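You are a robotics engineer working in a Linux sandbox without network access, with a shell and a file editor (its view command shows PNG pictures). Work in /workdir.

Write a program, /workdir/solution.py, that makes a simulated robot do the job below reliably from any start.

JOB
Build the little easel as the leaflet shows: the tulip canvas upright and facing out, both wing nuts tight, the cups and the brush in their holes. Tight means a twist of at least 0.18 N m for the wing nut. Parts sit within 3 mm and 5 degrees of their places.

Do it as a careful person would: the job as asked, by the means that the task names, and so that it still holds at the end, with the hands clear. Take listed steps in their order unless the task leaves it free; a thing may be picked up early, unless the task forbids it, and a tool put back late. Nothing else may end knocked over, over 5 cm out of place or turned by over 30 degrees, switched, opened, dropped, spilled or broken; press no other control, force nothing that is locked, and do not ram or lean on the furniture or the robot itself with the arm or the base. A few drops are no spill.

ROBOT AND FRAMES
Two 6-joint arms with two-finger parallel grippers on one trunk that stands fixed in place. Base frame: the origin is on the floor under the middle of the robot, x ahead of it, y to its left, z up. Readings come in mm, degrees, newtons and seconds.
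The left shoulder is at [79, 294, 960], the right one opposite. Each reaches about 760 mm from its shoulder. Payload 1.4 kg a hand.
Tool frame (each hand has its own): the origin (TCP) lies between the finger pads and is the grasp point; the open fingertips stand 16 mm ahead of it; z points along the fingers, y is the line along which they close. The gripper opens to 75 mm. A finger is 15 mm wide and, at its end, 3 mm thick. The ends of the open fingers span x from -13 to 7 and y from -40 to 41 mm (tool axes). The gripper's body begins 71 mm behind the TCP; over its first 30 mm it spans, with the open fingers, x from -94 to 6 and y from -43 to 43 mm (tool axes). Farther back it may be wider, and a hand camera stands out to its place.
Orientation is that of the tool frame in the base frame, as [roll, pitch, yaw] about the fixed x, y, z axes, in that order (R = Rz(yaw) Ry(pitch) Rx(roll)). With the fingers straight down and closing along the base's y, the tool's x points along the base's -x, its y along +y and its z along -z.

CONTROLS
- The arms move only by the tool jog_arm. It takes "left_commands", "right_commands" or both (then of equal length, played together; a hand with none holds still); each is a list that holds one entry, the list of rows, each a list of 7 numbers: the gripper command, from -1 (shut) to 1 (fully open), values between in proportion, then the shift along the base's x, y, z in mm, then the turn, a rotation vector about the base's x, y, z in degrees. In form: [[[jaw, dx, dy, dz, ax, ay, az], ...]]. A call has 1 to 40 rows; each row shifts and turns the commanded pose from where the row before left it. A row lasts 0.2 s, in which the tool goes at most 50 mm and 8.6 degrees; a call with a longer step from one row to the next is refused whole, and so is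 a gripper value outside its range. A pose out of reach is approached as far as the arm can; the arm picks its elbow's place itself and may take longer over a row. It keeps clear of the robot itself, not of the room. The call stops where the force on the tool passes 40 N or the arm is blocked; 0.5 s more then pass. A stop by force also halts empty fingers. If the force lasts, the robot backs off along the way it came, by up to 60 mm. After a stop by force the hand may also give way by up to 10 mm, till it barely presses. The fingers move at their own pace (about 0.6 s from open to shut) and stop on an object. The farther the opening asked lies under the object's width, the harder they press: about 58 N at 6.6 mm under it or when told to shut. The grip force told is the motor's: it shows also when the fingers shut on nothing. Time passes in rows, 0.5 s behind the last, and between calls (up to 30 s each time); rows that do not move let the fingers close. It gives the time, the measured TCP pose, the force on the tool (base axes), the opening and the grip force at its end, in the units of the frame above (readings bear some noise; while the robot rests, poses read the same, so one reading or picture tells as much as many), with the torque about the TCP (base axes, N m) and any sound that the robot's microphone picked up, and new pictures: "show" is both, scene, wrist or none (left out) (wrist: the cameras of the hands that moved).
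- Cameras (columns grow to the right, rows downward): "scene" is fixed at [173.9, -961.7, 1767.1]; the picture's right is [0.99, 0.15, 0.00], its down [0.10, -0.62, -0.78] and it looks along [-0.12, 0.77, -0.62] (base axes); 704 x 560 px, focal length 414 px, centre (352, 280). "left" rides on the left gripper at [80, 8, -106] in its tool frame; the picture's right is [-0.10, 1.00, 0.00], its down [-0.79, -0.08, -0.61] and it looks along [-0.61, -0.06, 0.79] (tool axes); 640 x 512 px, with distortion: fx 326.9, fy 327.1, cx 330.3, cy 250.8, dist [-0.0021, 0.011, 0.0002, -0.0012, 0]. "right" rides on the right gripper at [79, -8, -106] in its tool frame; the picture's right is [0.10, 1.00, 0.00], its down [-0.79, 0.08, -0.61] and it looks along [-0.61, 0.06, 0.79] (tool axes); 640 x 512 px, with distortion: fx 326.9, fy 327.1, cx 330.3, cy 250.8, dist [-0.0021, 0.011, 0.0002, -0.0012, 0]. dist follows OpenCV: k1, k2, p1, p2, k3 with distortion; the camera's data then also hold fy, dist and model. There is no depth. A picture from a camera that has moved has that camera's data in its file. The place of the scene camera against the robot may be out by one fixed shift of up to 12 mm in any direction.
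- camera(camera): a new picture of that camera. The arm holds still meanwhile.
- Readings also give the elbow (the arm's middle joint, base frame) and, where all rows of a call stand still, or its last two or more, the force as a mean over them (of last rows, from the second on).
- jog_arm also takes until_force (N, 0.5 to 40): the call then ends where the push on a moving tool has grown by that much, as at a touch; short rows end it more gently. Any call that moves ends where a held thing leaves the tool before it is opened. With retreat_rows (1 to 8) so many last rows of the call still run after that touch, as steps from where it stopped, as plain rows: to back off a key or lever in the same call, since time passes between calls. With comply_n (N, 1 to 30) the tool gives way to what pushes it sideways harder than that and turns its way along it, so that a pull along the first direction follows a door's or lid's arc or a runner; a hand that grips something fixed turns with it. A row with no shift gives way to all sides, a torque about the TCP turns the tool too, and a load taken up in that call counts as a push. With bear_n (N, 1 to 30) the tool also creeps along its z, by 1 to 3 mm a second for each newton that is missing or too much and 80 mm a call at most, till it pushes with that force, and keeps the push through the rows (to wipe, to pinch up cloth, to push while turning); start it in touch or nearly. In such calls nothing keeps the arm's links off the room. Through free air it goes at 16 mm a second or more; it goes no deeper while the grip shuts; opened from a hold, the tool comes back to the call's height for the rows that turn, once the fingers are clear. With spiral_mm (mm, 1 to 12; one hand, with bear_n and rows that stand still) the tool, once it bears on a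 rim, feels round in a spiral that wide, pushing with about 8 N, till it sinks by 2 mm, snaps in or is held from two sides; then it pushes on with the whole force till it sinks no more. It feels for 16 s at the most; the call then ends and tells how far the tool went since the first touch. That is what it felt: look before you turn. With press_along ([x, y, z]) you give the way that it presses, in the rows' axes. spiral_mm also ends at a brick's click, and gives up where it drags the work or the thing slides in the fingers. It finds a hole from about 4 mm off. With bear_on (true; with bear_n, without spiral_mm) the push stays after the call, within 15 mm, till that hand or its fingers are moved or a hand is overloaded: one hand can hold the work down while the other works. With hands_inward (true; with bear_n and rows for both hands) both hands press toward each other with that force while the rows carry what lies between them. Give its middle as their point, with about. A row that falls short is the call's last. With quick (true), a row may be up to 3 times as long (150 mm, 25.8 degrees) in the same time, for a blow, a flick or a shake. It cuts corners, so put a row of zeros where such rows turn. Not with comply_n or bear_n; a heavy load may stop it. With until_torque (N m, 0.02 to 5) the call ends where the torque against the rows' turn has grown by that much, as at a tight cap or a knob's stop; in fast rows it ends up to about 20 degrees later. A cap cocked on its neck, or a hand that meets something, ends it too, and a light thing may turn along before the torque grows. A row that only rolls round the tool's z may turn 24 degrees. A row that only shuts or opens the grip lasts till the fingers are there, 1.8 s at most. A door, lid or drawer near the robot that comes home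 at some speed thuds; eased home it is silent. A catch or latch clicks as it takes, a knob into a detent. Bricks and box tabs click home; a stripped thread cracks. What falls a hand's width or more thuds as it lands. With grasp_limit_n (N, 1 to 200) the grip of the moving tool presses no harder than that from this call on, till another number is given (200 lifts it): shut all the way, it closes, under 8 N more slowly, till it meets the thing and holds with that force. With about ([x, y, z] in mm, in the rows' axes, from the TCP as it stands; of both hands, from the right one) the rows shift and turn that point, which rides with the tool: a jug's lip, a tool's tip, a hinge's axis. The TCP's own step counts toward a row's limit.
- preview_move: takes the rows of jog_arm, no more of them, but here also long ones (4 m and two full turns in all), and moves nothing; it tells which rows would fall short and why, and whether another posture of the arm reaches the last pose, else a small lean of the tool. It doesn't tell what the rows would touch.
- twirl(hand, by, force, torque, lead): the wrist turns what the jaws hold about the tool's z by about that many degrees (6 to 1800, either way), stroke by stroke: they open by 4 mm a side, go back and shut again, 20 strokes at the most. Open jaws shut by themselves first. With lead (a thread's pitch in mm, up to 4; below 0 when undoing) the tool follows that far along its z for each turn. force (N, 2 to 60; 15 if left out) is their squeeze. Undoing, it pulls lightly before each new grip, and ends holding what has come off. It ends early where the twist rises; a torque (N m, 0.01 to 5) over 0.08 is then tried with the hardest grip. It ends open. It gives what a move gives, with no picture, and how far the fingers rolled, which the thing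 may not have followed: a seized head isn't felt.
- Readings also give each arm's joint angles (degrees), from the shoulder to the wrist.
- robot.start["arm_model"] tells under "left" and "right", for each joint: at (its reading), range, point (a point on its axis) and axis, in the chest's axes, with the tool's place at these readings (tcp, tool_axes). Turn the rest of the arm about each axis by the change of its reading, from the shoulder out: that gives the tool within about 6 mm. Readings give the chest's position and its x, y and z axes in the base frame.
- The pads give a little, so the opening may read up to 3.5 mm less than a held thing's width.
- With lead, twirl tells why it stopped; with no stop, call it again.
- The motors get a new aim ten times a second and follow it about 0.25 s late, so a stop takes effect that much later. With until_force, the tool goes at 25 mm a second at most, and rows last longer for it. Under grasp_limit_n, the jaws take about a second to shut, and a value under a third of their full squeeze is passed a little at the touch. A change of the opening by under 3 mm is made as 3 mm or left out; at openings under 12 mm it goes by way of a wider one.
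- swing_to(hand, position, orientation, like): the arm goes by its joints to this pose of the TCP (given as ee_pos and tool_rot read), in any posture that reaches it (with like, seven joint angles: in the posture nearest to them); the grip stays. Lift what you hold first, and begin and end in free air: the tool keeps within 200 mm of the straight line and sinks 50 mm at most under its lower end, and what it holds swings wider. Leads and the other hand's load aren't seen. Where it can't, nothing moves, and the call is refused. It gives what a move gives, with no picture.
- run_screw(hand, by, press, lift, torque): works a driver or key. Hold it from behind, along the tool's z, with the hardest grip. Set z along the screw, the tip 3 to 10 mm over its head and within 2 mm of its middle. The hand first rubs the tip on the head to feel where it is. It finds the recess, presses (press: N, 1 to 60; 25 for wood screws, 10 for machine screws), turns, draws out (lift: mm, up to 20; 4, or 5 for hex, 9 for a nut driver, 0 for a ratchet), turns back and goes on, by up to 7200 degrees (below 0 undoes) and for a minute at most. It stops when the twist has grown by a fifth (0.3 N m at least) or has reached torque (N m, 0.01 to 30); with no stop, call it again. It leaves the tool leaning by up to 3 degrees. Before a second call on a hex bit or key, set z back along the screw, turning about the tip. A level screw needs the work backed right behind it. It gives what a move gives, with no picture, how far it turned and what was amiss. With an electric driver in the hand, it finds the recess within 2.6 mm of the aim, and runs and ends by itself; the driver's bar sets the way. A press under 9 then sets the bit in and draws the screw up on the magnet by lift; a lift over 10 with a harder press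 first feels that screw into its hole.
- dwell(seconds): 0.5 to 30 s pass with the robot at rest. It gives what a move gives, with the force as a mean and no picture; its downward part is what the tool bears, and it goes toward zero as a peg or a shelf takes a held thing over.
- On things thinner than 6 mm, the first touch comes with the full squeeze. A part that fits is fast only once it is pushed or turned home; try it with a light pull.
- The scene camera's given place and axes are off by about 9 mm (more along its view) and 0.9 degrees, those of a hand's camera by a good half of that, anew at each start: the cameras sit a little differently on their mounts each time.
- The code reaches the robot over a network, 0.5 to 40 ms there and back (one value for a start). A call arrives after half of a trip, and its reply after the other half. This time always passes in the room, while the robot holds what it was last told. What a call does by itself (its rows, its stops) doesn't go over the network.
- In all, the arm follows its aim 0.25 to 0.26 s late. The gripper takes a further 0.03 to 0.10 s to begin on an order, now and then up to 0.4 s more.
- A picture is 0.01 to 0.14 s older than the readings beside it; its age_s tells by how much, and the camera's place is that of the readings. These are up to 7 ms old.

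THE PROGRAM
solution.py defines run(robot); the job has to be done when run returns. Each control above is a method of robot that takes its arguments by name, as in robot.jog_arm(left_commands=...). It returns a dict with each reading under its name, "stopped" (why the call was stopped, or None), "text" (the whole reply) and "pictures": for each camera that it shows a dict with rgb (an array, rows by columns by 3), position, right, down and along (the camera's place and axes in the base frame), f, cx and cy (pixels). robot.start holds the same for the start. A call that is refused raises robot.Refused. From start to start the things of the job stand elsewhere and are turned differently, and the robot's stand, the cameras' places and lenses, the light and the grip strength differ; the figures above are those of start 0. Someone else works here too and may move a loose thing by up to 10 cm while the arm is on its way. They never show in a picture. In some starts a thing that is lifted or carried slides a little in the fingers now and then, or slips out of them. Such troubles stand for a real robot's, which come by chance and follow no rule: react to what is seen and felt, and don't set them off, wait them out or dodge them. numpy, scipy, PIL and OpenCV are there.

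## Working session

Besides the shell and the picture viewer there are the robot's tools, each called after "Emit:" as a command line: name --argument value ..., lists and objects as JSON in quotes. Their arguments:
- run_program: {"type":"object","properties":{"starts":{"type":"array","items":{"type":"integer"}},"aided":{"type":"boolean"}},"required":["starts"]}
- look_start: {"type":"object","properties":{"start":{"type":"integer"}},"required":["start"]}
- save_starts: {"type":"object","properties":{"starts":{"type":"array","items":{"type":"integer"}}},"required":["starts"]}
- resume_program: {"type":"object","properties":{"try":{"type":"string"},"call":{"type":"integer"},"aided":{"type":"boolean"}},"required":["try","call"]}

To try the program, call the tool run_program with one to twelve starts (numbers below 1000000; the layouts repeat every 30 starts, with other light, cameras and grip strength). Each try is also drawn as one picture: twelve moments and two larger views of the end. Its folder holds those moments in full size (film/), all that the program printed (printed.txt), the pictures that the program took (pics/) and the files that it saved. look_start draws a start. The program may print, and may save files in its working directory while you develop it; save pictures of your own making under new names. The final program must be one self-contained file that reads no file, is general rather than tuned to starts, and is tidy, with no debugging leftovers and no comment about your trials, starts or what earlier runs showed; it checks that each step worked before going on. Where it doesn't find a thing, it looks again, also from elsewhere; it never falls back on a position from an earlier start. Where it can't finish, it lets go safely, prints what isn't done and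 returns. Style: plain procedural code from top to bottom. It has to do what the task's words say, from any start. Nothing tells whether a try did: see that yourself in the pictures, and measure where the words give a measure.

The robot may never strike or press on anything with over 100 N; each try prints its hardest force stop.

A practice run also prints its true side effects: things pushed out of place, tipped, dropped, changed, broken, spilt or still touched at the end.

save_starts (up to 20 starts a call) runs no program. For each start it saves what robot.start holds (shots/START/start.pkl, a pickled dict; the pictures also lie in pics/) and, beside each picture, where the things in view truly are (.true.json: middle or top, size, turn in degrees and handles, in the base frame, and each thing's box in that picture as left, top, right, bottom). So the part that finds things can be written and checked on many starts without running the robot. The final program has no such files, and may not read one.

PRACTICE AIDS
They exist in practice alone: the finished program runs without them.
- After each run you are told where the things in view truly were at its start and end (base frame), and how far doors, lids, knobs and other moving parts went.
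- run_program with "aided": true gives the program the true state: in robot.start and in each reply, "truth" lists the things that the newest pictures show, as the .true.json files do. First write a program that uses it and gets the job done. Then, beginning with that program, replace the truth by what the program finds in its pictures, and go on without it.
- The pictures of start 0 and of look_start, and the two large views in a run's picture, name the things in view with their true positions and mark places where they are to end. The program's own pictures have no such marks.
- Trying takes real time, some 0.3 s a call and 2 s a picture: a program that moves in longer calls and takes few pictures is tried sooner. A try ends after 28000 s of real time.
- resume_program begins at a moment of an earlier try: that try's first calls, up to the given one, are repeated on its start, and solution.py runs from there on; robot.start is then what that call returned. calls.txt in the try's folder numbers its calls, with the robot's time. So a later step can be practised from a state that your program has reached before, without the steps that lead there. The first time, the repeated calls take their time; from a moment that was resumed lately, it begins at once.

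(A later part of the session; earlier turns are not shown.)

```bash
cd /workdir && cat src/job.py
```

```text
# ---------------------------------------------------------------- sliding the base to where all steps are within reach

RIM = np.array([(x, y, -18) for x in np.linspace(-120, 120, 25) for y in np.linspace(-75, 75, 16) if abs(x) == 120 or abs(y) == 75])


def base_room(poses, thing):
    """How near the base comes to the thing in each of the poses."""
    return room(apply(poses, RIM), np.full(len(RIM), 5.0), boxes_of(thing['model'], thing['pose']))


def room_to_stay(poses, stay):
    """How near the base comes, in each of the poses, to the things that stay where they are; -1 off the table."""
    free = np.min([base_room(poses, S['things'][name]) for name in stay], 0)
    return np.where(on_table(apply(poses, RIM * [0.85, 0.8, 1]), 0).all(1), free, -1)


def site_cost(site):
    """How awkward the steps are with the base at that site."""
    total = 0
    for step in STEPS[S['done']:]:
        things, kind = scene_at(site, step), step['kind']
        cost = both_hands(place_costs, step, things)[0]
        if kind in STORED:
            poses = np.array([thing['pose'] for thing in S['things'].values() if thing['kind'] == kind])
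            cost = np.minimum((both_hands(pick_costs, kind, poses, scenery(things))[0] + cost[:, None]).min((0, 2)).max(), cost.min() + 15)
        total += cost.min()
        if np.isinf(total):
            break
    return total


def fixtures():
    return [name for name, thing in S['things'].items() if thing['kind'] in HOLDERS + STORED]


def choose_site():
    """Settles on the pose for the base that best weighs easy steps against a long slide."""
    W, stay = S['things']['base']['pose'], fixtures()
    x, y, yaw = np.array(list(itertools.product(range(385, 440, 15), range(-220, 221, 20), range(-110, -69, 10)))).T
    sites = np.concatenate([[W], shift(x, y, W[2, 3]) @ rz(yaw)])
    cost = norm(gap(W, sites)[:, :2]) / 60 + np.abs(gap(W, sites)[:, 5]) / 40 + 3 * (np.arange(len(sites)) > 0)
    cost += ((sites[:, 0, 3] - 410) / 25) ** 2 + (sites[:, 1, 3] / 150) ** 2 + (wrap(yaw_of(sites) + 90) / 20) ** 2
    cost[1:] += np.where(room_to_stay(sites[1:], stay) > 9, 0, np.inf)
    cost += 3 * np.sum([base_room(sites, thing) < 8 for thing in without('base', *stay).values()], 0)
    tried = {}
    while np.isfinite(cost.min()) and np.isfinite(list(tried.values())).sum() < 8 and len(tried) < 40:
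        k = cost.argmin()
        tried[k], cost[k] = cost[k] + site_cost(sites[k]), np.inf
        cost += 1.5 * (norm(gap(sites[k], sites)) < 25)
    log('sites', *['%s %.0f: %.1f' % (sites[k][:2, 3].round(), yaw_of(sites[k]), tried[k]) for k in tried])
    if np.isinf(min(tried.values(), default=np.inf)):
        raise Trouble('there is no room to build the easel')
    S['site'] = sites[min(tried, key=tried.get)]
    return True


def slides(start, site, count=600):
    """Ways to slide the base to the site, each turning it mostly at one place, and their lengths."""
    chance, way = np.random.default_rng(0), gap(start, site)
    paths, lengths = [], []
    for k in range(count):
        turn = way[5] - 360 * np.sign(way[5]) * (abs(way[5]) > 120 and k % 2)
        via = way[:2] * chance.uniform() + chance.normal(0, 60, 2) * chance.uniform() * (k > 1)
        first, second = np.sort(chance.uniform(-0.7, 1.7, 2).clip(0, 1))
        keys = np.array([(0, 0, 0), (*via, turn * first), (*via, turn * second), (*way[:2], turn)])
        gone = np.concatenate([[0], np.cumsum(norm(np.diff(keys, axis=0) * [1, 1, 2]) + 1e-6)])
        paths.append(nudged(start, np.column_stack([np.interp(np.linspace(0, gone[-1], 31), gone, key) for key in keys.T])))
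        lengths.append(gone[-1])
    return np.array(paths), np.array(lengths)


def holds(path, things):
    """The moves, each with one grip, that take the base along the path; None if a stretch is out of reach."""
    cost, T = both_hands(pick_costs, 'base', path, scenery(things))
    cost, moves, first = cost + [grip['cost'] for grip in KINDS['base']['grips']], [], 0
    while first < len(path) - 1:
        worst = np.maximum.accumulate(cost[:, first:], 1)
        gain = np.arange(worst.shape[1])[:, None] * 6.0 / len(path) - worst - 50 * (np.arange(worst.shape[1]) == 0)[:, None]
        gain[:, -1] += 2
        side, count, grip = np.unravel_index(gain.argmax(), gain.shape)
        if count == 0:
            return None
        moves.append(dict(name='base', hand=list(SIDE)[side], grip=KINDS['base']['grips'][grip], T=T[side, first, grip], askew=0.0,
                          path=path[first:first + count + 1], cost=2 + worst[side, count, grip]))
        first += count
    return moves


def plan_slide(stay):
    """The path for the base, the parts that lie in its way, and the first move along it."""
    W = S['things']['base']['pose']
    paths, lengths = slides(W, S['site'])
    poses, loose = paths.reshape(-1, 4, 4), list(without('base', *stay))
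    free = room_to_stay(poses, stay).reshape(len(paths), -1)
    free = (free - np.minimum(free[:, :1] - 7, 0) * np.linspace(1, 0, free.shape[1])).min(1)
    near = np.array([base_room(poses, S['things'][name]).reshape(len(paths), -1) for name in loose])
    hit = (near < np.minimum(near[:, :, :1] - 2, 10)).any(2).T
    cost = np.where(free > 4, lengths / 100 + 20 / np.maximum(free, 1) + 3 * hit.sum(1), np.inf)
    plans = []
    for k in np.argsort(cost)[:40]:
        if np.isinf(cost[k]) or len(plans) > 3:
            break
        blockers = [name for name, touched in zip(loose, hit[k]) if touched]
        moves = holds(paths[k], without('base', *blockers))
        plans += [(cost[k] + sum(move['cost'] for move in moves), paths[k], blockers, moves)] if moves else []
    if not plans:
        raise Trouble('the base cannot be slid to a place within reach')
    cost, path, blockers, moves = min(plans, key=lambda plan: plan[0])
    log('slide plan', cost, path[[0, 15, -1], :2, 3].ravel(), blockers, [(move['hand'], len(move['path']), round(move['cost'], 1)) for move in moves])
    return path, blockers, moves[0]


def slide(move):
    """Grips the wall between the cup holes and slides the base along the move's path."""
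    hand = move['hand']
    grasp(move)
    held = S['held']
    poses = move['path'] @ inv(held['pose'])
    poses = frame(np.linspace(1, 0, len(poses))[:, None] * gap(poses[0], tool(hand))[:3]) @ poses
    drive(hand, poses[1:], 3.5 * unit(np.diff(poses[:, :3, 3], axis=0)), PAD[:3, 3], (12, 4))
    settle(hand, poses[-1], PAD[:3, 3], 3)
    relax(hand)
    pose = tool(hand) @ held['pose']
    log('slid', gap(move['path'][-1], pose))
    S['held'], S['things']['base'] = None, easel(shift(*pose[:2, 3], move['path'][0, 2, 3]) @ rz(yaw_of(pose)))
    set_grip(hand, wide('base'))
    retreat(hand)
    if not follow_base([look(hand)], 20):
        S['doubts'].add('base')


def carry_out(move):
    """Makes a planned move of a part from one place on the table to another."""
    log('=== MOVE', move['name'], move['hand'], move['cost'], move['askew'], move['spot'][:2, 3] if 'spot' in move else move.get('way'))
    if np.isinf(move['cost']):
        raise Trouble('the ' + move['name'] + ' is out of reach')
    if 'way' in move:
        return drag(move)
    pick(move)
    put_down(move['hand'], move['spot'])
    if move['askew']:
        S['doubts'].add(move['name'])


def at_site():
    way = gap(S['things']['base']['pose'], S['site'])
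    return norm(way[:2]) < 9 and abs(way[5]) < 4


def place_base():
    """Clears the way for the base and slides it on towards its site. True once it is there."""
    stay = fixtures()
    while not at_site():
        path, blockers, first = plan_slide(stay)
        if not blockers:
            slide(first)
            return False
        swept = [box for pose in path[::2] for box in boxes_of(BASE, pose)]
        swept += [(T, low - 8, high + 8) for T, low, high in swept]
        for name in blockers:
            move = plan_move(name, None, swept)
            if np.isfinite(move['cost']):
                carry_out(move)
                return False
        stay += blockers
    return True


def tidy_up():
    """Moves one part that would be out of reach once the easel has grown. True if there is none."""
    for name, thing in without('base').items():
        kind = thing['kind']
        if kind not in HOLDERS + STORED:
            then = scene_at(S['site'], last_step(kind))
            now, later = (both_hands(pick_costs, kind, thing['pose'][None], scenery(dict(then, base=base)))[0] + own_costs(kind)
                          for base in (S['things']['base'], then['base']))
            behind = norm(apply(inv(S['site']) @ thing['pose'], thing['model']['points'])[:, :2] - [0, 150]).min() < 200
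            if later.min() > now.min() + 2 or np.isinf(later.min()) and behind:
                move = plan_move(name, None)
                if np.isfinite(move['cost']):
                    carry_out(move)
                    return False
    return True


def learn_site():
    """Looks at the base from several sides, so that the arms are best known where they will work."""
    S['marks'].append(S['things']['base']['pose'])
    for hand in SIDE:
        park(OTHER[hand])
        study_base(hand, 3)
    S['site'] = S['things']['base']['pose']
    return True


# ---------------------------------------------------------------- the job

def build(step):
    """Makes the next move for this step."""
    S['site'] = S['things']['base']['pose']
    names = [name for name, thing in S['things'].items() if thing['kind'] == step['kind']]
    move = min((plan_move(name, step) for name in names), key=lambda move: move['cost'])
    if 'goal' not in move or np.isinf(move['cost']):
        return carry_out(move)
    log('=== FIT', move['name'], move['hand'], move['cost'])
    pick(move)
    S['failed'].append(move)
    hands = bring(step, move['goal'])
    checkpoint(goal=move['goal'], hands=hands)
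    S['held']['step'] = step
    insert(step, move['goal'], hands)
    S['failed'].pop()
    release(step, move['goal'])


def release(step, goal):
    """Lets go of the part in the easel, and notes it as still to be checked."""
    hand = S['held']['hand']
    seat = frame(step['out'] * height_of(step, goal) * (step['kind'] == 'peg')) @ goal
    relax(hand)
    held = let_go(hand)
    S['things'][held['name']] = dict(new_thing(held['kind'], S['things']['base']['pose'] @ seat), seat=seat, by=hand)
    S['unchecked'] = held['name']
    retreat(hand)


def check(step):
    """Counts the step as done if its part is seen in its place; else the part has to be sought."""
    name = S['unchecked']
    there = step['kind'] == 'nut' or is_there(name, step)
    log_truth(name)
    if there and step['kind'] == 'peg' and not pinch_home(name, step):
        raise Trouble('the ' + name + ' would not go home')
    S['unchecked'] = None
    if not there:
        S['doubts'].add(name)
        raise Trouble('the ' + name + ' did not stay in its place')
    del S['things'][name]
    S.update(done=S['done'] + 1, failed=[])
    S['things']['base'] = easel(S['things']['base']['pose'])


def free_hands():
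    """Puts down what a hand still holds and draws both hands back from the work."""
    held = S['held']
    if held and 'step' in held:
        hand, step = held['hand'], held.pop('step')
        S['goal'][hand], W = tool(hand), S['things']['base']['pose']
        goal = min(step['goal'] @ KINDS[held['kind']]['same'], key=lambda goal: norm(gap(W @ goal, tool(hand) @ held['pose'])[3:]))
        glide(hand, frame(W[:3, :3] @ step['out'] * max(step['lead'] + 12 - height_of(step, goal), 0)) @ tool(hand), 4)
        if held['kind'] == 'peg' and height_of(step, goal) < step['lead'] + 2:
            release(step, goal)
    if S['held'] and held['kind'] == 'base':
        S['things']['base'] = easel(tool(held['hand']) @ let_go(held['hand'])['pose'])
        S['doubts'].add('base')
    elif S['held']:
        park(OTHER[held['hand']])
        put_down(held['hand'], held['source'])
    for hand in SIDE:
        if tool(hand)[2, 3] < TABLE + 230:
            S['lag'][hand] = np.zeros(6)
            retreat(hand, 30)
    S['upset'] = False


PREPARATIONS = (choose_site, place_base, learn_site, tidy_up)


def work_on():
    """Does the one thing that is due next."""
    if S['upset']:
        free_hands()
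    elif S['doubts']:
        hunt(min(S['doubts']))
    elif S['unchecked']:
        check(STEPS[S['done']])
    elif S['prepared'] < len(PREPARATIONS):
        S['prepared'] += PREPARATIONS[S['prepared']]()
    elif norm(gap(S['marks'][-1], S['things']['base']['pose']) * [1, 1, 0, 0, 0, 2]) > 35:
        S['prepared'] = 0
    else:
        build(STEPS[S['done']])


def finish_step():
    """Works till one more step is done, and sorts out whatever goes wrong on the way."""
    done, troubles = S['done'], []
    while S['done'] == done:
        try:
            checkpoint()
            work_on()
            troubles.append(None)
        except Trouble as trouble:
            log('TROUBLE', trouble)
            S['upset'] = True
            troubles.append(trouble)
        if len(troubles) > 70 or sum(map(bool, troubles)) > 9:
            raise next(filter(None, troubles[::-1]), Trouble('the parts keep getting in each other\'s way'))


def run(robot):
    begin(robot)
    try:
        survey()
        while S['done'] < len(STEPS):
            finish_step()
        print('The easel is built.')
    except Trouble as trouble:
        print('Stopped because', trouble, '- still to be fitted:', ', '.join(step['kind'] for step in STEPS[S['done']:]))
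        with contextlib.suppress(Trouble):
            free_hands()
    for hand in SIDE:
        with contextlib.suppress(Trouble):
            park(hand)
```

```bash
cd /workdir && sed -n 1,470p src/work.py
```

```text
# ---------------------------------------------------------------- going places

def load_of(hand):
    held = S['held']
    if held is None or held['hand'] != hand:
        return None
    balls = fill(held['model'])
    return np.column_stack([apply(held['pose'], balls[:, :3]), balls[:, 3]])


def travel(hand, T, width=None):
    """Takes the tool to T on a way that is free of all that is known."""
    goal = solve_arm(hand, T)[0]
    load = load_of(hand)
    path = route(hand, angles(hand), goal, width or opening(hand), obstacles(hand), load)
    if path is None:
        raise Trouble('no free way for the ' + hand + ' arm')
    S['goal'][hand], S['lag'][hand] = T, np.zeros(6)
    aims = in_rows(hand, beyond(hand, np.array(path)), (42, 7.5) if load is None else (30, 6))
    if len(aims) > 1:
        aims = np.concatenate([aims[:-1], between(aims[-2], aims[-1], 6)[[2, 4, 5]]])
    if not send(hand, aims, width):
        S['goal'][hand] = tool(hand)
        raise Trouble('the ' + hand + ' arm was stopped on its way')
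    if norm(gap(tool(hand), T)[:3]) > 6 and load is None:
        log('resync', hand, gap(T, tool(hand)))
        S['aim'][hand], S['goal'][hand] = reading(hand), tool(hand)


def posture(hand, x, y, z, yaw, pitch):
    """A tool pose given for the left hand, mirrored for the right one."""
    return shift(x, SIDE[hand] * y, z) @ rz(SIDE[hand] * yaw) @ ry(-pitch) @ frame(R=DOWN)


def park(hand):
    T = posture(hand, 250, 480, 1000, 30, 10)
    if norm(gap(tool(hand), T)[:3]) > 30:
        travel(hand, T, 75)


def effort(hand, poses, width, boxes, least=2.0):
    """How awkward it is to pass through poses (stations, candidates, 4, 4); infinite where it can't be done."""
    q, slack = solve_arm(hand, poses)
    slack = slack.min(0)
    cost = np.full(len(slack), np.inf)
    for some in np.array_split(np.nonzero(slack > 3)[0], len(slack) // 3000 + 1):
        if len(some):
            free = clearance(hand, q[:, some].reshape(-1, 6), width, boxes).reshape(len(q), -1).min(0)
            cost[some] = np.where(free > least, 8 / (slack[some] - 1) + 5 / np.maximum(free, 1), np.inf)
    return cost


# ---------------------------------------------------------------- looking closely

def firmness(pose, shifts, turns):
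    """A prior in a model's own frame, from spreads along and about the axes that its pose is given in."""
    R = np.kron(np.eye(2), pose[:3, :3])
    return R.T @ np.diag(1 / np.square([*shifts, *turns])) @ R


def in_front(view, name):
    """The other things, as they might hide this one in the view."""
    others = [(thing['model'], inv(view['pose']) @ thing['pose']) for key, thing in S['things'].items() if key != name]
    held, other = S['held'], OTHER[view['hand']]
    if held:
        others.append((held['model'], inv(view['pose']) @ tool(held['hand']) @ held['pose']))
    return others + [(bulky(round(opening(other)), other), inv(view['pose']) @ tool(other))]


def sight(view, name, reach=0, slack=4.0):
    """Fits a thing that rests on the table to the view, near where it was last seen."""
    thing, others = S['things'][name], in_front(view, name)
    prior = inv(view['pose']) @ thing['pose']
    start = best_shift(view, thing['model'], prior, reach, others) if reach else prior
    hold = firmness(thing['pose'], (slack, slack, 1.0), (0.3, 0.3, slack))
    result = fit(view, thing['model'], start, hold, others, (6, 4, 2.5, 1.5, 1, 0.8) if reach else (2.5, 1.5, 1, 0.8), prior)
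    result['pose'] = view['pose'] @ result['C']
    log_fit(view, name, thing['model'], result, others, gap(thing['pose'], result['pose']))
    return result


def lookouts(hand, point, distance, boxes, count=500):
    """Tool poses, in free air and within reach, from which the hand's camera sees the point."""
    chance = np.random.default_rng(len(S['sights']))
    heading = np.degrees(np.arctan2(point[1] - 300 * SIDE[hand], point[0] - 60))
    turn = rz(heading + chance.uniform(-110, 110, count)) @ ry(chance.uniform(-60, 20, count)) @ rx(chance.uniform(-30, 30, count))
    poses = frame(point) @ turn @ frame(R=DOWN) @ shift(0.37 * distance - 80, 0, 106 - 0.93 * distance)
    return poses[np.isfinite(effort(hand, poses[None], 75, boxes, 25)) & (poses[:, 2, 3] > TABLE + 80)]


def study_base(hand, count):
    """Looks at the base from postures unlike those before, which teaches the arm's errors."""
    for _ in range(count):
        poses = lookouts(hand, S['things']['base']['pose'][:3, 3], 250, obstacles(hand))
        if len(poses) == 0:
            return
        before = np.array([np.zeros(6)] + [s['q'] for s in S['sights'] if s['hand'] == hand])
        travel(hand, poses[norm(solve_arm(hand, poses)[0][:, None] - before).min(1).argmax()], 75)
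        view = look(hand)
        result = fit(view, BASE, best_shift(view, BASE, inv(view['pose']) @ S['marks'][-1], 25), [15, 15, 15, 4, 4, 4],
                     in_front(view, 'base'), (6, 4, 2.5, 1.5, 1, 0.8))
        log_fit(view, 'study', BASE, result, (), gap(S['marks'][-1], view['pose'] @ result['C']))
        if result['support'] > 0.75 and result['count'] > 100:
            note_sight(view, result, len(S['marks']) - 1)
            calibrate()
            S['things']['base']['pose'] = S['marks'][-1]
        elif result['support'] < 0.5 and result['count'] > 100:
            S['doubts'].add('base')
            raise Trouble('the base is not where it was')


# ---------------------------------------------------------------- choosing a grip

def grip_poses(kind):
    return np.array([grip['pose'] for grip in KINDS[kind]['grips']])


def wide(kind, askew=0.0):
    """The opening with which the fingers come down on a part, when turned askew to it by so many degrees."""
    a, width = np.radians(abs(askew)), KINDS[kind]['grips'][0]['width']
    return width + 16 + 150 * a if kind == 'canvas' else (width + 24 * np.sin(a)) / np.cos(a) + 16 - 8 * (a > 0)


def way_up(kind, T, askew):
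    """The shift from the grip to where the tool hovers; a canvas that has been tilted in its slot comes out aslant."""
    return 30 * unit(UP - T[..., :3, 1] * T[..., 2:3, 1]) if kind == 'canvas' and askew else HOVER * UP


def both_hands(function, *arguments):
    return [np.array(part) for part in zip(*[function(hand, *arguments) for hand in SIDE])]


def pick_costs(hand, kind, poses, boxes, askew=0.0):
    """For each pose of a part and each grip: the least cost of taking it so, and the tool's pose for that.

    A part that is gripped askew turns into line as the fingers shut: the canvas tilts in its slot, all else turns on the table.
    """
    G, same = grip_poses(kind), KINDS[kind]['same']
    T = poses[:, None, None] @ same[:, None] @ G
    pivots = frame(apply(T, PAD[:3, 3])) if kind != 'canvas' else poses[:, None, None] @ shift(z=6.5) @ ry(90)
    T = pivots @ rz(askew) @ inv(pivots) @ T
    cost = np.full(T.shape[:3], np.inf)
    some = (T[..., 2, 2] < -0.3) & (np.abs(T[..., 2, 1]) < 0.22) & (wide(kind, askew) <= 75)
    lifts = frame(np.array([0, 0.45, 1])[:, None, None] * way_up(kind, T[some], askew))
    cost[some] = effort(hand, lifts @ T[some], wide(kind, askew), boxes)
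    for failed in S['failed']:
        cost += 3 * (failed['hand'] == hand) * np.exp(-norm((T - failed['T']) * [3, 3, 3, 0.02]).sum(-1))
    best = cost.argmin(1)
    index = np.arange(len(poses))[:, None], best, np.arange(len(G))
    return cost[index], T[index]


def place_costs(hand, step, things):
    """For each grip: the least cost of putting the part in its place with it, and the part's goal in the base for that."""
    kind = step['kind']
    G, width = grip_poses(kind), KINDS[kind]['grips'][0]['width']
    goals = step['goal'] @ (spins(rz, 15) if kind == 'nut' else KINDS[kind]['same'])
    stations = [frame(step['out'] * height) for height in np.linspace(4 * (kind == 'washer'), step['lead'], 4)]
    stations += [frame(step['hover'])]
    if kind == 'nut':
        stations += [step['goal'] @ shift(z=z) @ rz(turn) @ inv(step['goal']) for z in (1, 10) for turn in (6, -45, -96)]
    T = (things['base']['pose'] @ np.array(stations))[:, None, None] @ goals[:, None] @ G
    cost = effort(hand, T.reshape(len(stations), -1, 4, 4), min(width + 8, 75), scenery(things), 1.2).reshape(T.shape[1:3])
    after = both_hands(pinch_costs, step, things, 4)[0].min() / 2 if kind == 'peg' else 0
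    return cost.min(0) + own_costs(kind) + after, goals[cost.argmin(0)]


@functools.lru_cache(20)
def own_costs(kind):
    """The grips' own costs; infinite for those in which the hand would meet the part itself."""
    balls = np.vstack([hand_balls(round(wide(kind))), [87, 0, -115, 24]])
    free = room(apply(grip_poses(kind), balls[:, :3]), balls[:, 3], boxes_of(KINDS[kind]['model'], np.eye(4)))
    return np.array([grip['cost'] for grip in KINDS[kind]['grips']]) + np.where(free > 2, 0, np.inf)


@functools.lru_cache(20)
def built(count):
    """The easel after so many steps."""
    return joined((BASE, np.eye(4)), *[(KINDS[step['kind']]['model'], step['goal']) for step in STEPS[:count]])


def easel(pose):
    """The base with all that has been fitted to it; it is recognised by its own edges alone."""
    return {'kind': 'base', 'model': dict(BASE, solids=built(S['done'])['solids']), 'pose': pose}


def scene_at(site, step):
    """The easel at the site as it will be before the step, with all that will still be in its holder then."""
    count = [other is step for other in STEPS].index(True)
    gone = [other['kind'] for other in STEPS[:count + 1]]
    things = {name: thing for name, thing in S['things'].items() if thing['kind'] in HOLDERS + STORED and thing['kind'] not in gone}
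    return dict(things, base={'model': built(count), 'pose': site})


def last_step(kind):
    return [step for step in STEPS if step['kind'] == kind][-1]


def free_spots(kind, boxes, count=160):
    """Poses in which such a part could rest on the table with room about it."""
    model = KINDS[kind]['model']
    balls, chance = fill(model, 30), np.random.default_rng(S['done'] + len(S['failed']))
    x, y, yaw = chance.uniform([240, -560, 0], [520, 560, 360], (4000, 3)).T
    poses = shift(x, y, TABLE) @ rz(yaw) @ centred(model, KINDS[kind]['rest'])
    centres = apply(poses, balls[:, :3])
    free = room(centres, balls[:, 3], boxes, 35) * on_table(centres, 35).all(1)
    order = np.argsort(-free, kind='stable')[:count]
    return poses[order[free[order] > 5]]


def next_move(name, step, things, keep_off=()):
    """The cheapest next move of the part among these things: into the easel, or to a spot from which it gets there.

    Without a step the part is only put by for later, clear of the boxes keep_off.
    """
    kind, pose, boxes = S['things'][name]['kind'], S['things'][name]['pose'][None], scenery(things)

    def move(cost, T, askew=0.0, **target):
        side, grip = np.unravel_index(cost.argmin(), cost.shape)
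        return dict(name=name, cost=cost.min(), hand=list(SIDE)[side], grip=KINDS[kind]['grips'][grip], T=T[side, 0, grip], askew=askew,
                    **{key: value[side, grip] for key, value in target.items()})

    take, T = both_hands(pick_costs, kind, pose, boxes)
    finish, goals = both_hands(place_costs, step or last_step(kind), things if step else scene_at(S['site'], last_step(kind)))
    moves = [move(take[:, 0] + finish + (0 if step else np.inf), T, goal=goals)]
    if moves[0]['cost'] < 5 or np.isinf(finish).all():
        return moves[0]
    later = boxes + boxes_of(built(len(STEPS)), S['site'])
    spots = free_spots(kind, later + list(keep_off) + [(inv(S['site']), *ELBOW_ROOM)])
    if len(spots) == 0:
        return moves[0]
    at_spot, tools = both_hands(pick_costs, kind, spots, later)
    for _ in range(3):
        onward = at_spot + own_costs(kind) + (at_spot + finish[:, None]).min((0, 2))[:, None] + (8 if kind in STORED else 3)
        finish = np.minimum(finish, onward.min(1))
    spot = np.take_along_axis(tools, onward.argmin(1)[:, None, :, None, None], 1)[:, 0] @ inv(grip_poses(kind))
    moves.append(move(take[:, 0] + onward.min(1), T, spot=spot))
    for askew in np.outer(KINDS[kind].get('askew', (8, 16, 25, 35)), (1, -1)).ravel():
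        if min(m['cost'] for m in moves) > 9 + abs(askew) / 8 + 5 * (kind in STORED):
            take, T = both_hands(pick_costs, kind, pose, boxes, askew)
            extra = abs(askew) / 2 if kind == 'canvas' else 2 + abs(askew) / 8
            moves.append(move(take[:, 0] + onward.min(1) + extra, T, askew, spot=spot))
    if min(m['cost'] for m in moves) > 18 and kind not in STORED + ('cup',):
        moves += drags(name, boxes, onward.min(1))
    return min(moves, key=lambda m: m['cost'])


TIPS = np.array([(x, y, 16) for x in (-5, 5.5) for y in (-3, 3)])


def drags(name, boxes, onward):
    """Ways to draw a part with the tips of the shut fingers to where it can be gripped, or at least towards the hands."""
    kind, model, pose = (S['things'][name][key] for key in ('kind', 'model', 'pose'))
    ways = np.array([apply(rz(turn), (length, 0, 0)) for turn in range(0, 360, 20) for length in (40, 80, 130, 190)])
    balls, parts = fill(model, 12), np.linspace(0, 1, 12)
    centres = apply(pose, balls[:, :3]) + (ways[:, None] * parts[:, None])[:, :, None]
    free = room(centres.reshape(-1, len(balls), 3), balls[:, 3], boxes).reshape(len(ways), -1)
    ways = ways[(free > np.minimum(free[:, :1] - 1 + 30 * parts, 5)).all(1) & on_table(centres[:, -1], 5).all(1)]
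    if len(ways) == 0:
        return []
    then = (both_hands(pick_costs, kind, frame(ways) @ pose, boxes)[0] + onward[:, None]).min((0, 2))
    far = np.min([norm(centres[0, 0].mean(0)[:2] + np.vstack([ways, UP])[:, :2] - [370, y]) for y in (-250, 0, 250)], 0)
    then = np.minimum(then, np.where(far[:-1] < far[-1] - 25, 20 + far[:-1] / 20, np.inf)) + norm(ways) / 100
    flat, chance, found = pose @ inv(KINDS[kind]['rest']), np.random.default_rng(len(S['failed'])), []
    low, high = np.moveaxis(np.sort(apply(KINDS[kind]['rest'], bounds(model)), 1), 1, 0)

    def heights(points, margin):
        return (((points[:, None] > low - margin) & (points[:, None] < high + margin))[..., :2].all(-1) * high[:, 2]).max(1)

    spots = chance.uniform(low.min(0), high.max(0), (4000, 3))
    spots[:, 2] = heights(spots, -2.5)
    spots = spots[spots[:, 2] > np.maximum(heights(spots, 2) - 1, 0)][:1200]
    for k, hand in itertools.product([k for k in np.argsort(then)[:6] if np.isfinite(then[k])], SIDE):
        steady = apply(flat, spots[heights(spots + 0.5 * spots[:, 2:] * (unit(ways[k]) @ flat[:3, :3]), 0) > 0])
        heading = np.degrees(np.arctan2(pose[1, 3] - 300 * SIDE[hand], pose[0, 3] - 60))
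        yaw, pitch, roll = chance.uniform([-100, -58, -40], [100, 40, 40], (len(steady), 3)).T
        turns = rz(heading + yaw) @ ry(pitch) @ rx(roll) @ frame(R=DOWN)
        tips = TIPS[apply(turns, TIPS)[..., 2].argmin(1)]
        T = frame(steady) @ turns @ frame(-tips)
        cost = effort(hand, frame([30 * UP, 5 * UP, ways[k] / 2 + 5 * UP, ways[k] + 5 * UP, ways[k] + 30 * UP])[:, None] @ T, 0, boxes, 4)
        cost += norm(steady - centres[0, 0].mean(0)) / 60 + np.where(clearance(hand, solve_arm(hand, shift(z=5) @ T)[0], 0, boxes_of(model, pose)) > 2.5, 0, np.inf)
        if len(cost):
            best = cost.argmin()
            found.append(dict(name=name, cost=cost[best] + then[k] + 8, hand=hand, T=T[best], askew=0.0, tip=tips[best], way=ways[k]))
    return found


def plan_move(name, step, keep_off=(), waiting=()):
    """The part's next move or, if another part is in its way, that one's."""
    move, things = next_move(name, step, without(name), keep_off), S['things']
    if move['cost'] < 20 or len(waiting) > 1:
        return move
    near = [things[name]['pose'][:3, 3]] + [apply(S['site'], spot) for spot in ((0, -110, 0), (-180, 30, 0), (180, 30, 0)) if step]
    others = [other for other in without(name, *waiting) if things[other]['kind'] not in ('base', 'washer', 'brush') + HOLDERS]
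    for other in sorted(others, key=lambda other: norm(apply(things[other]['pose'], things[other]['model']['points'])[:, None] - near).min())[:4]:
        easier = next_move(name, step, without(name, other), keep_off)
        if easier['cost'] + 12 < move['cost']:
            hand = easier['hand']
            first = plan_move(other, None, list(keep_off) + arm_boxes(hand, solve_arm(hand, easier['T'])[0]), (*waiting, name))
            if first['cost'] + easier['cost'] < move['cost']:
                return dict(first, cost=first['cost'] + easier['cost'])
    return move


HOLDERS = ('rack', 'stand', 'leaflet')
STORED = ('canvas', 'washer', 'brush')
ELBOW_ROOM = np.array([-130, -230, 12]), np.array([130, 0, 200])
HOVER = 45.0


# ---------------------------------------------------------------- taking and putting

def retreat(hand, distance=HOVER):
    """Draws the open hand straight back to where it has most room."""
    T, boxes = tool(hand), obstacles(hand)
    ways = unit([UP, UP - T[:3, 2], -T[:3, 2], -T[:3, 2] * [1, 1, 0.2]])
    q, slack = solve_arm(hand, frame(ways * np.linspace(0.15, 1, 6)[:, None, None] * distance) @ T)
    free = clearance(hand, q.reshape(-1, 6), opening(hand), boxes).reshape(6, -1)
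    score = np.minimum(free.min(0), 3) * 10 + free[-1] + 10 * np.minimum(slack.min(0), 0)
    S['goal'][hand] = T
    glide(hand, frame(ways[score.argmax()] * distance) @ T, 8)


def close_look(move, up, width):
    """Hovers over the part, and gives the move's tool pose anew for where the part is seen to be."""
    hand, name, thing = move['hand'], move['name'], S['things'][move['name']]
    park(OTHER[hand])
    roomy = clearance(hand, solve_arm(hand, frame([0.7 * up, up]) @ move['T'])[0], 75, obstacles(hand)).min() > 8
    S['failed'].append(move)
    travel(hand, frame(up) @ move['T'], 75 if roomy else width)
    S['failed'].pop()
    result = sight(look(hand), name, 14)
    if result['support'] < 0.6:
        S['doubts'].add(name)
        raise Trouble('the ' + name + ' is not where it was')
    before, slid = thing['pose'], gap(thing['pose'], result['pose'])
    thing['pose'] = nudged(before, slid[[0, 1, 5]])
    return shift(z=slid[2]) @ thing['pose'] @ inv(before) @ move['T']


def drag(move):
    """Presses the shut fingers on the part and draws it over the table."""
    hand, name, way, tip = (move[key] for key in ('hand', 'name', 'way', 'tip'))
    T = close_look(move, 30 * UP, 0)
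    glide(hand, shift(z=15) @ T, width=0)
    settle(hand, shift(z=5) @ T, tip, 1.2, tries=3)
    # rows, share of the way, press, pull
    k = ramp([(0, 0, 0, 0), (4, 0, 6, 0), (int(norm(way) / 6), 1, 6, 2.5), (3, 1, 6, 1)])
    drive(hand, frame(k[:, :1] * way) @ T, k[:, 1:] @ [-UP, unit(way)], tip)
    gone = gap(T, tool(hand)) * [1, 1, 0, 0, 0, 0]
    log('dragged', way, gone)
    S['things'][name]['pose'] = frame(gone[:3]) @ S['things'][name]['pose']
    S['doubts'].add(name)
    S['failed'].append(move)
    S['goal'][hand] = tool(hand)
    glide(hand, shift(z=30) @ tool(hand), 6)


def grasp(move):
    """Takes hold of a part as planned, after a close look at it. Gives the way up from there."""
    hand, name, grip, askew = (move[key] for key in ('hand', 'name', 'grip', 'askew'))
    thing = S['things'][name]
    kind, up = KINDS[thing['kind']], way_up(thing['kind'], move['T'], askew)
    T = close_look(move, up, wide(thing['kind'], askew))
    S['failed'].append(move)
    glide(hand, frame(up * 0.6) @ T, width=wide(thing['kind'], askew))
    settle(hand, frame(6 * unit(up)) @ T, PAD[:3, 3], 1.2, tries=3)
    settle(hand, T, PAD[:3, 3], 0.8, tries=2)
    set_grip(hand, 0, 2, grasp_limit_n=kind.get('force', 200))
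    log('gripped', name, opening(hand), S['now'][hand + '_gripper_force'], off_by(hand, T, PAD[:3, 3]))
    if not grip['width'] - 4.5 < opening(hand) < (wide(thing['kind'], askew) - 4 if askew else grip['width'] + 2):
        set_grip(hand, wide(thing['kind'], askew))
        S['doubts'].add(name)
        raise Trouble('the fingers missed the ' + name)
    S['failed'].pop()
    pose = inv(grip['pose'])
    slid = gap(pose @ frame(kind['middle']), inv(tool(hand)) @ T @ pose @ frame(kind['middle'])) * [1, 0, 1, 0, 1, 0]
    pose = frame(apply(pose, kind['middle']) + slid[:3], rot(slid[3:]) @ pose[:3, :3]) @ inv(frame(kind['middle']))
    S['held'] = dict(S['things'].pop(name), name=name, hand=hand, pose=pose, taken=pose, weight=kind['weight'],
                     width=min(opening(hand), grip['width']), source=thing['pose'])
    return up


def pick(move):
    hand, up = move['hand'], grasp(move)
    if move['askew']:
        relax(hand)
    glide(hand, frame(up) @ S['goal'][hand], 8)
    log('lifted', gap(S['goal'][hand], tool(hand)))


def let_go(hand):
    held, S['held'] = S['held'], None
    drive(hand, [S['goal'][hand]] * 3, width=min(opening(hand) + 10, 75))
    return held


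def put_down(hand, pose):
    """Sets the held part down on the table at pose."""
    T = pose @ inv(S['held']['pose'])
    travel(hand, shift(z=HOVER) @ T)
    settle(hand, shift(z=6) @ T, PAD[:3, 3], 1.5, tries=2)
    glide(hand, shift(z=-1) @ T, 3)
    held = let_go(hand)
    S['things'][held['name']] = new_thing(held['kind'], pose)
    retreat(hand)


def easel_parts(step):
    """The model, in the base's frame, of what the step's part fits into, and how well its place is known.

    The uprights have play, so only the edges near the mouth count for what goes onto them.
    """
    model, mouths = built(S['done']), apply(frame(step['out'] * step['lead']) @ step['goal'], np.array(step['tips'], float))
    height = mouths[0, 2]
    if height > 0:
        near = (norm(model['points'][:, None] - mouths).min(1) < 55) & (model['points'][:, 2] > 0.1)
        rods = [rod for rod in model['rods'] if norm(rod[0] - mouths).min() < 55]
        model = dict(model, rods=rods, **{key: model[key][near] for key in ('points', 'tangents', 'ids')})
    play = 1.5 + height / 100
    return model, known_about(frame(mouths.mean(0)), (play, play, 1.0), (0.3, 0.3, 0.3 + play / 5))


def around(view):
    """What may hide the held part and what may hide its mate, placed in the view."""
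    held, back = S['held'], inv(view['pose'])
    hand, W = back @ tool(held['hand']), back @ S['things']['base']['pose']
    others = [(thing['model'], back @ thing['pose']) for name, thing in S['things'].items()
              if name != 'base' and norm(thing['pose'][:2, 3] - S['things']['base']['pose'][:2, 3]) < 330]
    if view['hand'] != held['hand']:
        others.append((bulky(round(opening(held['hand'])), held['hand']), hand))
    return others + [(S['things']['base']['model'], W)], others + [(held['model'], hand @ held['pose'])]


def slop(C, point):
    """The spread, in a model's frame, that a fit has beyond its own reckoning: most along the line of sight."""
    line = (inv(C)[:3, 3] - point) * 0.008
    spread = np.diag(np.square([0.1] * 3 + [0.15] * 3))
    spread[:3, :3] += np.outer(line, line)
    return spread


def edge_info(view, model, C, others):
    points, tangents, _ = contour(view, model, C, others)
    if len(points) < 8:
        return np.zeros((6, 6))
    J = slope(view, C, points, image_edges(view, C, points, tangents)[1])
    return J.T @ J / 4


def watch(step, goal, poses):
    """Takes the free hand to where its camera best sees the held part meet its place."""
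    held, W = S['held'], S['things']['base']['pose']
    hand, mate, easel_known = OTHER[held['hand']], *easel_parts(step)
    tips = np.array(step['tips'], float)
    point = apply(W @ frame(step['out'] * step['lead']) @ goal, tips.mean(0))
    boxes = obstacles(hand)
    for T in poses:
        boxes += arm_boxes(held['hand'], solve_arm(held['hand'], T)[0], 75, load_of(held['hand']), 20)
    options = np.concatenate([lookouts(hand, point, distance, boxes)[:25] for distance in (200, 250, 310)])
    part = tool(held['hand']) @ held['pose']
    own = unit((inv(part) @ camera_pose(held['hand'], angles(held['hand'])))[:3, 3] - tips.mean(0))
    known = np.diag(1 / np.square([2.0] * 6))
    known[:3, :3] += (np.eye(3) - np.outer(own, own)) / 0.6 ** 2
    across = np.eye(3) - np.outer(step['out'], step['out']) * 0.8
    doubts = []
    for T in options:
        view = dict(S['blank'][hand], pose=T @ S['mount'][hand])
```

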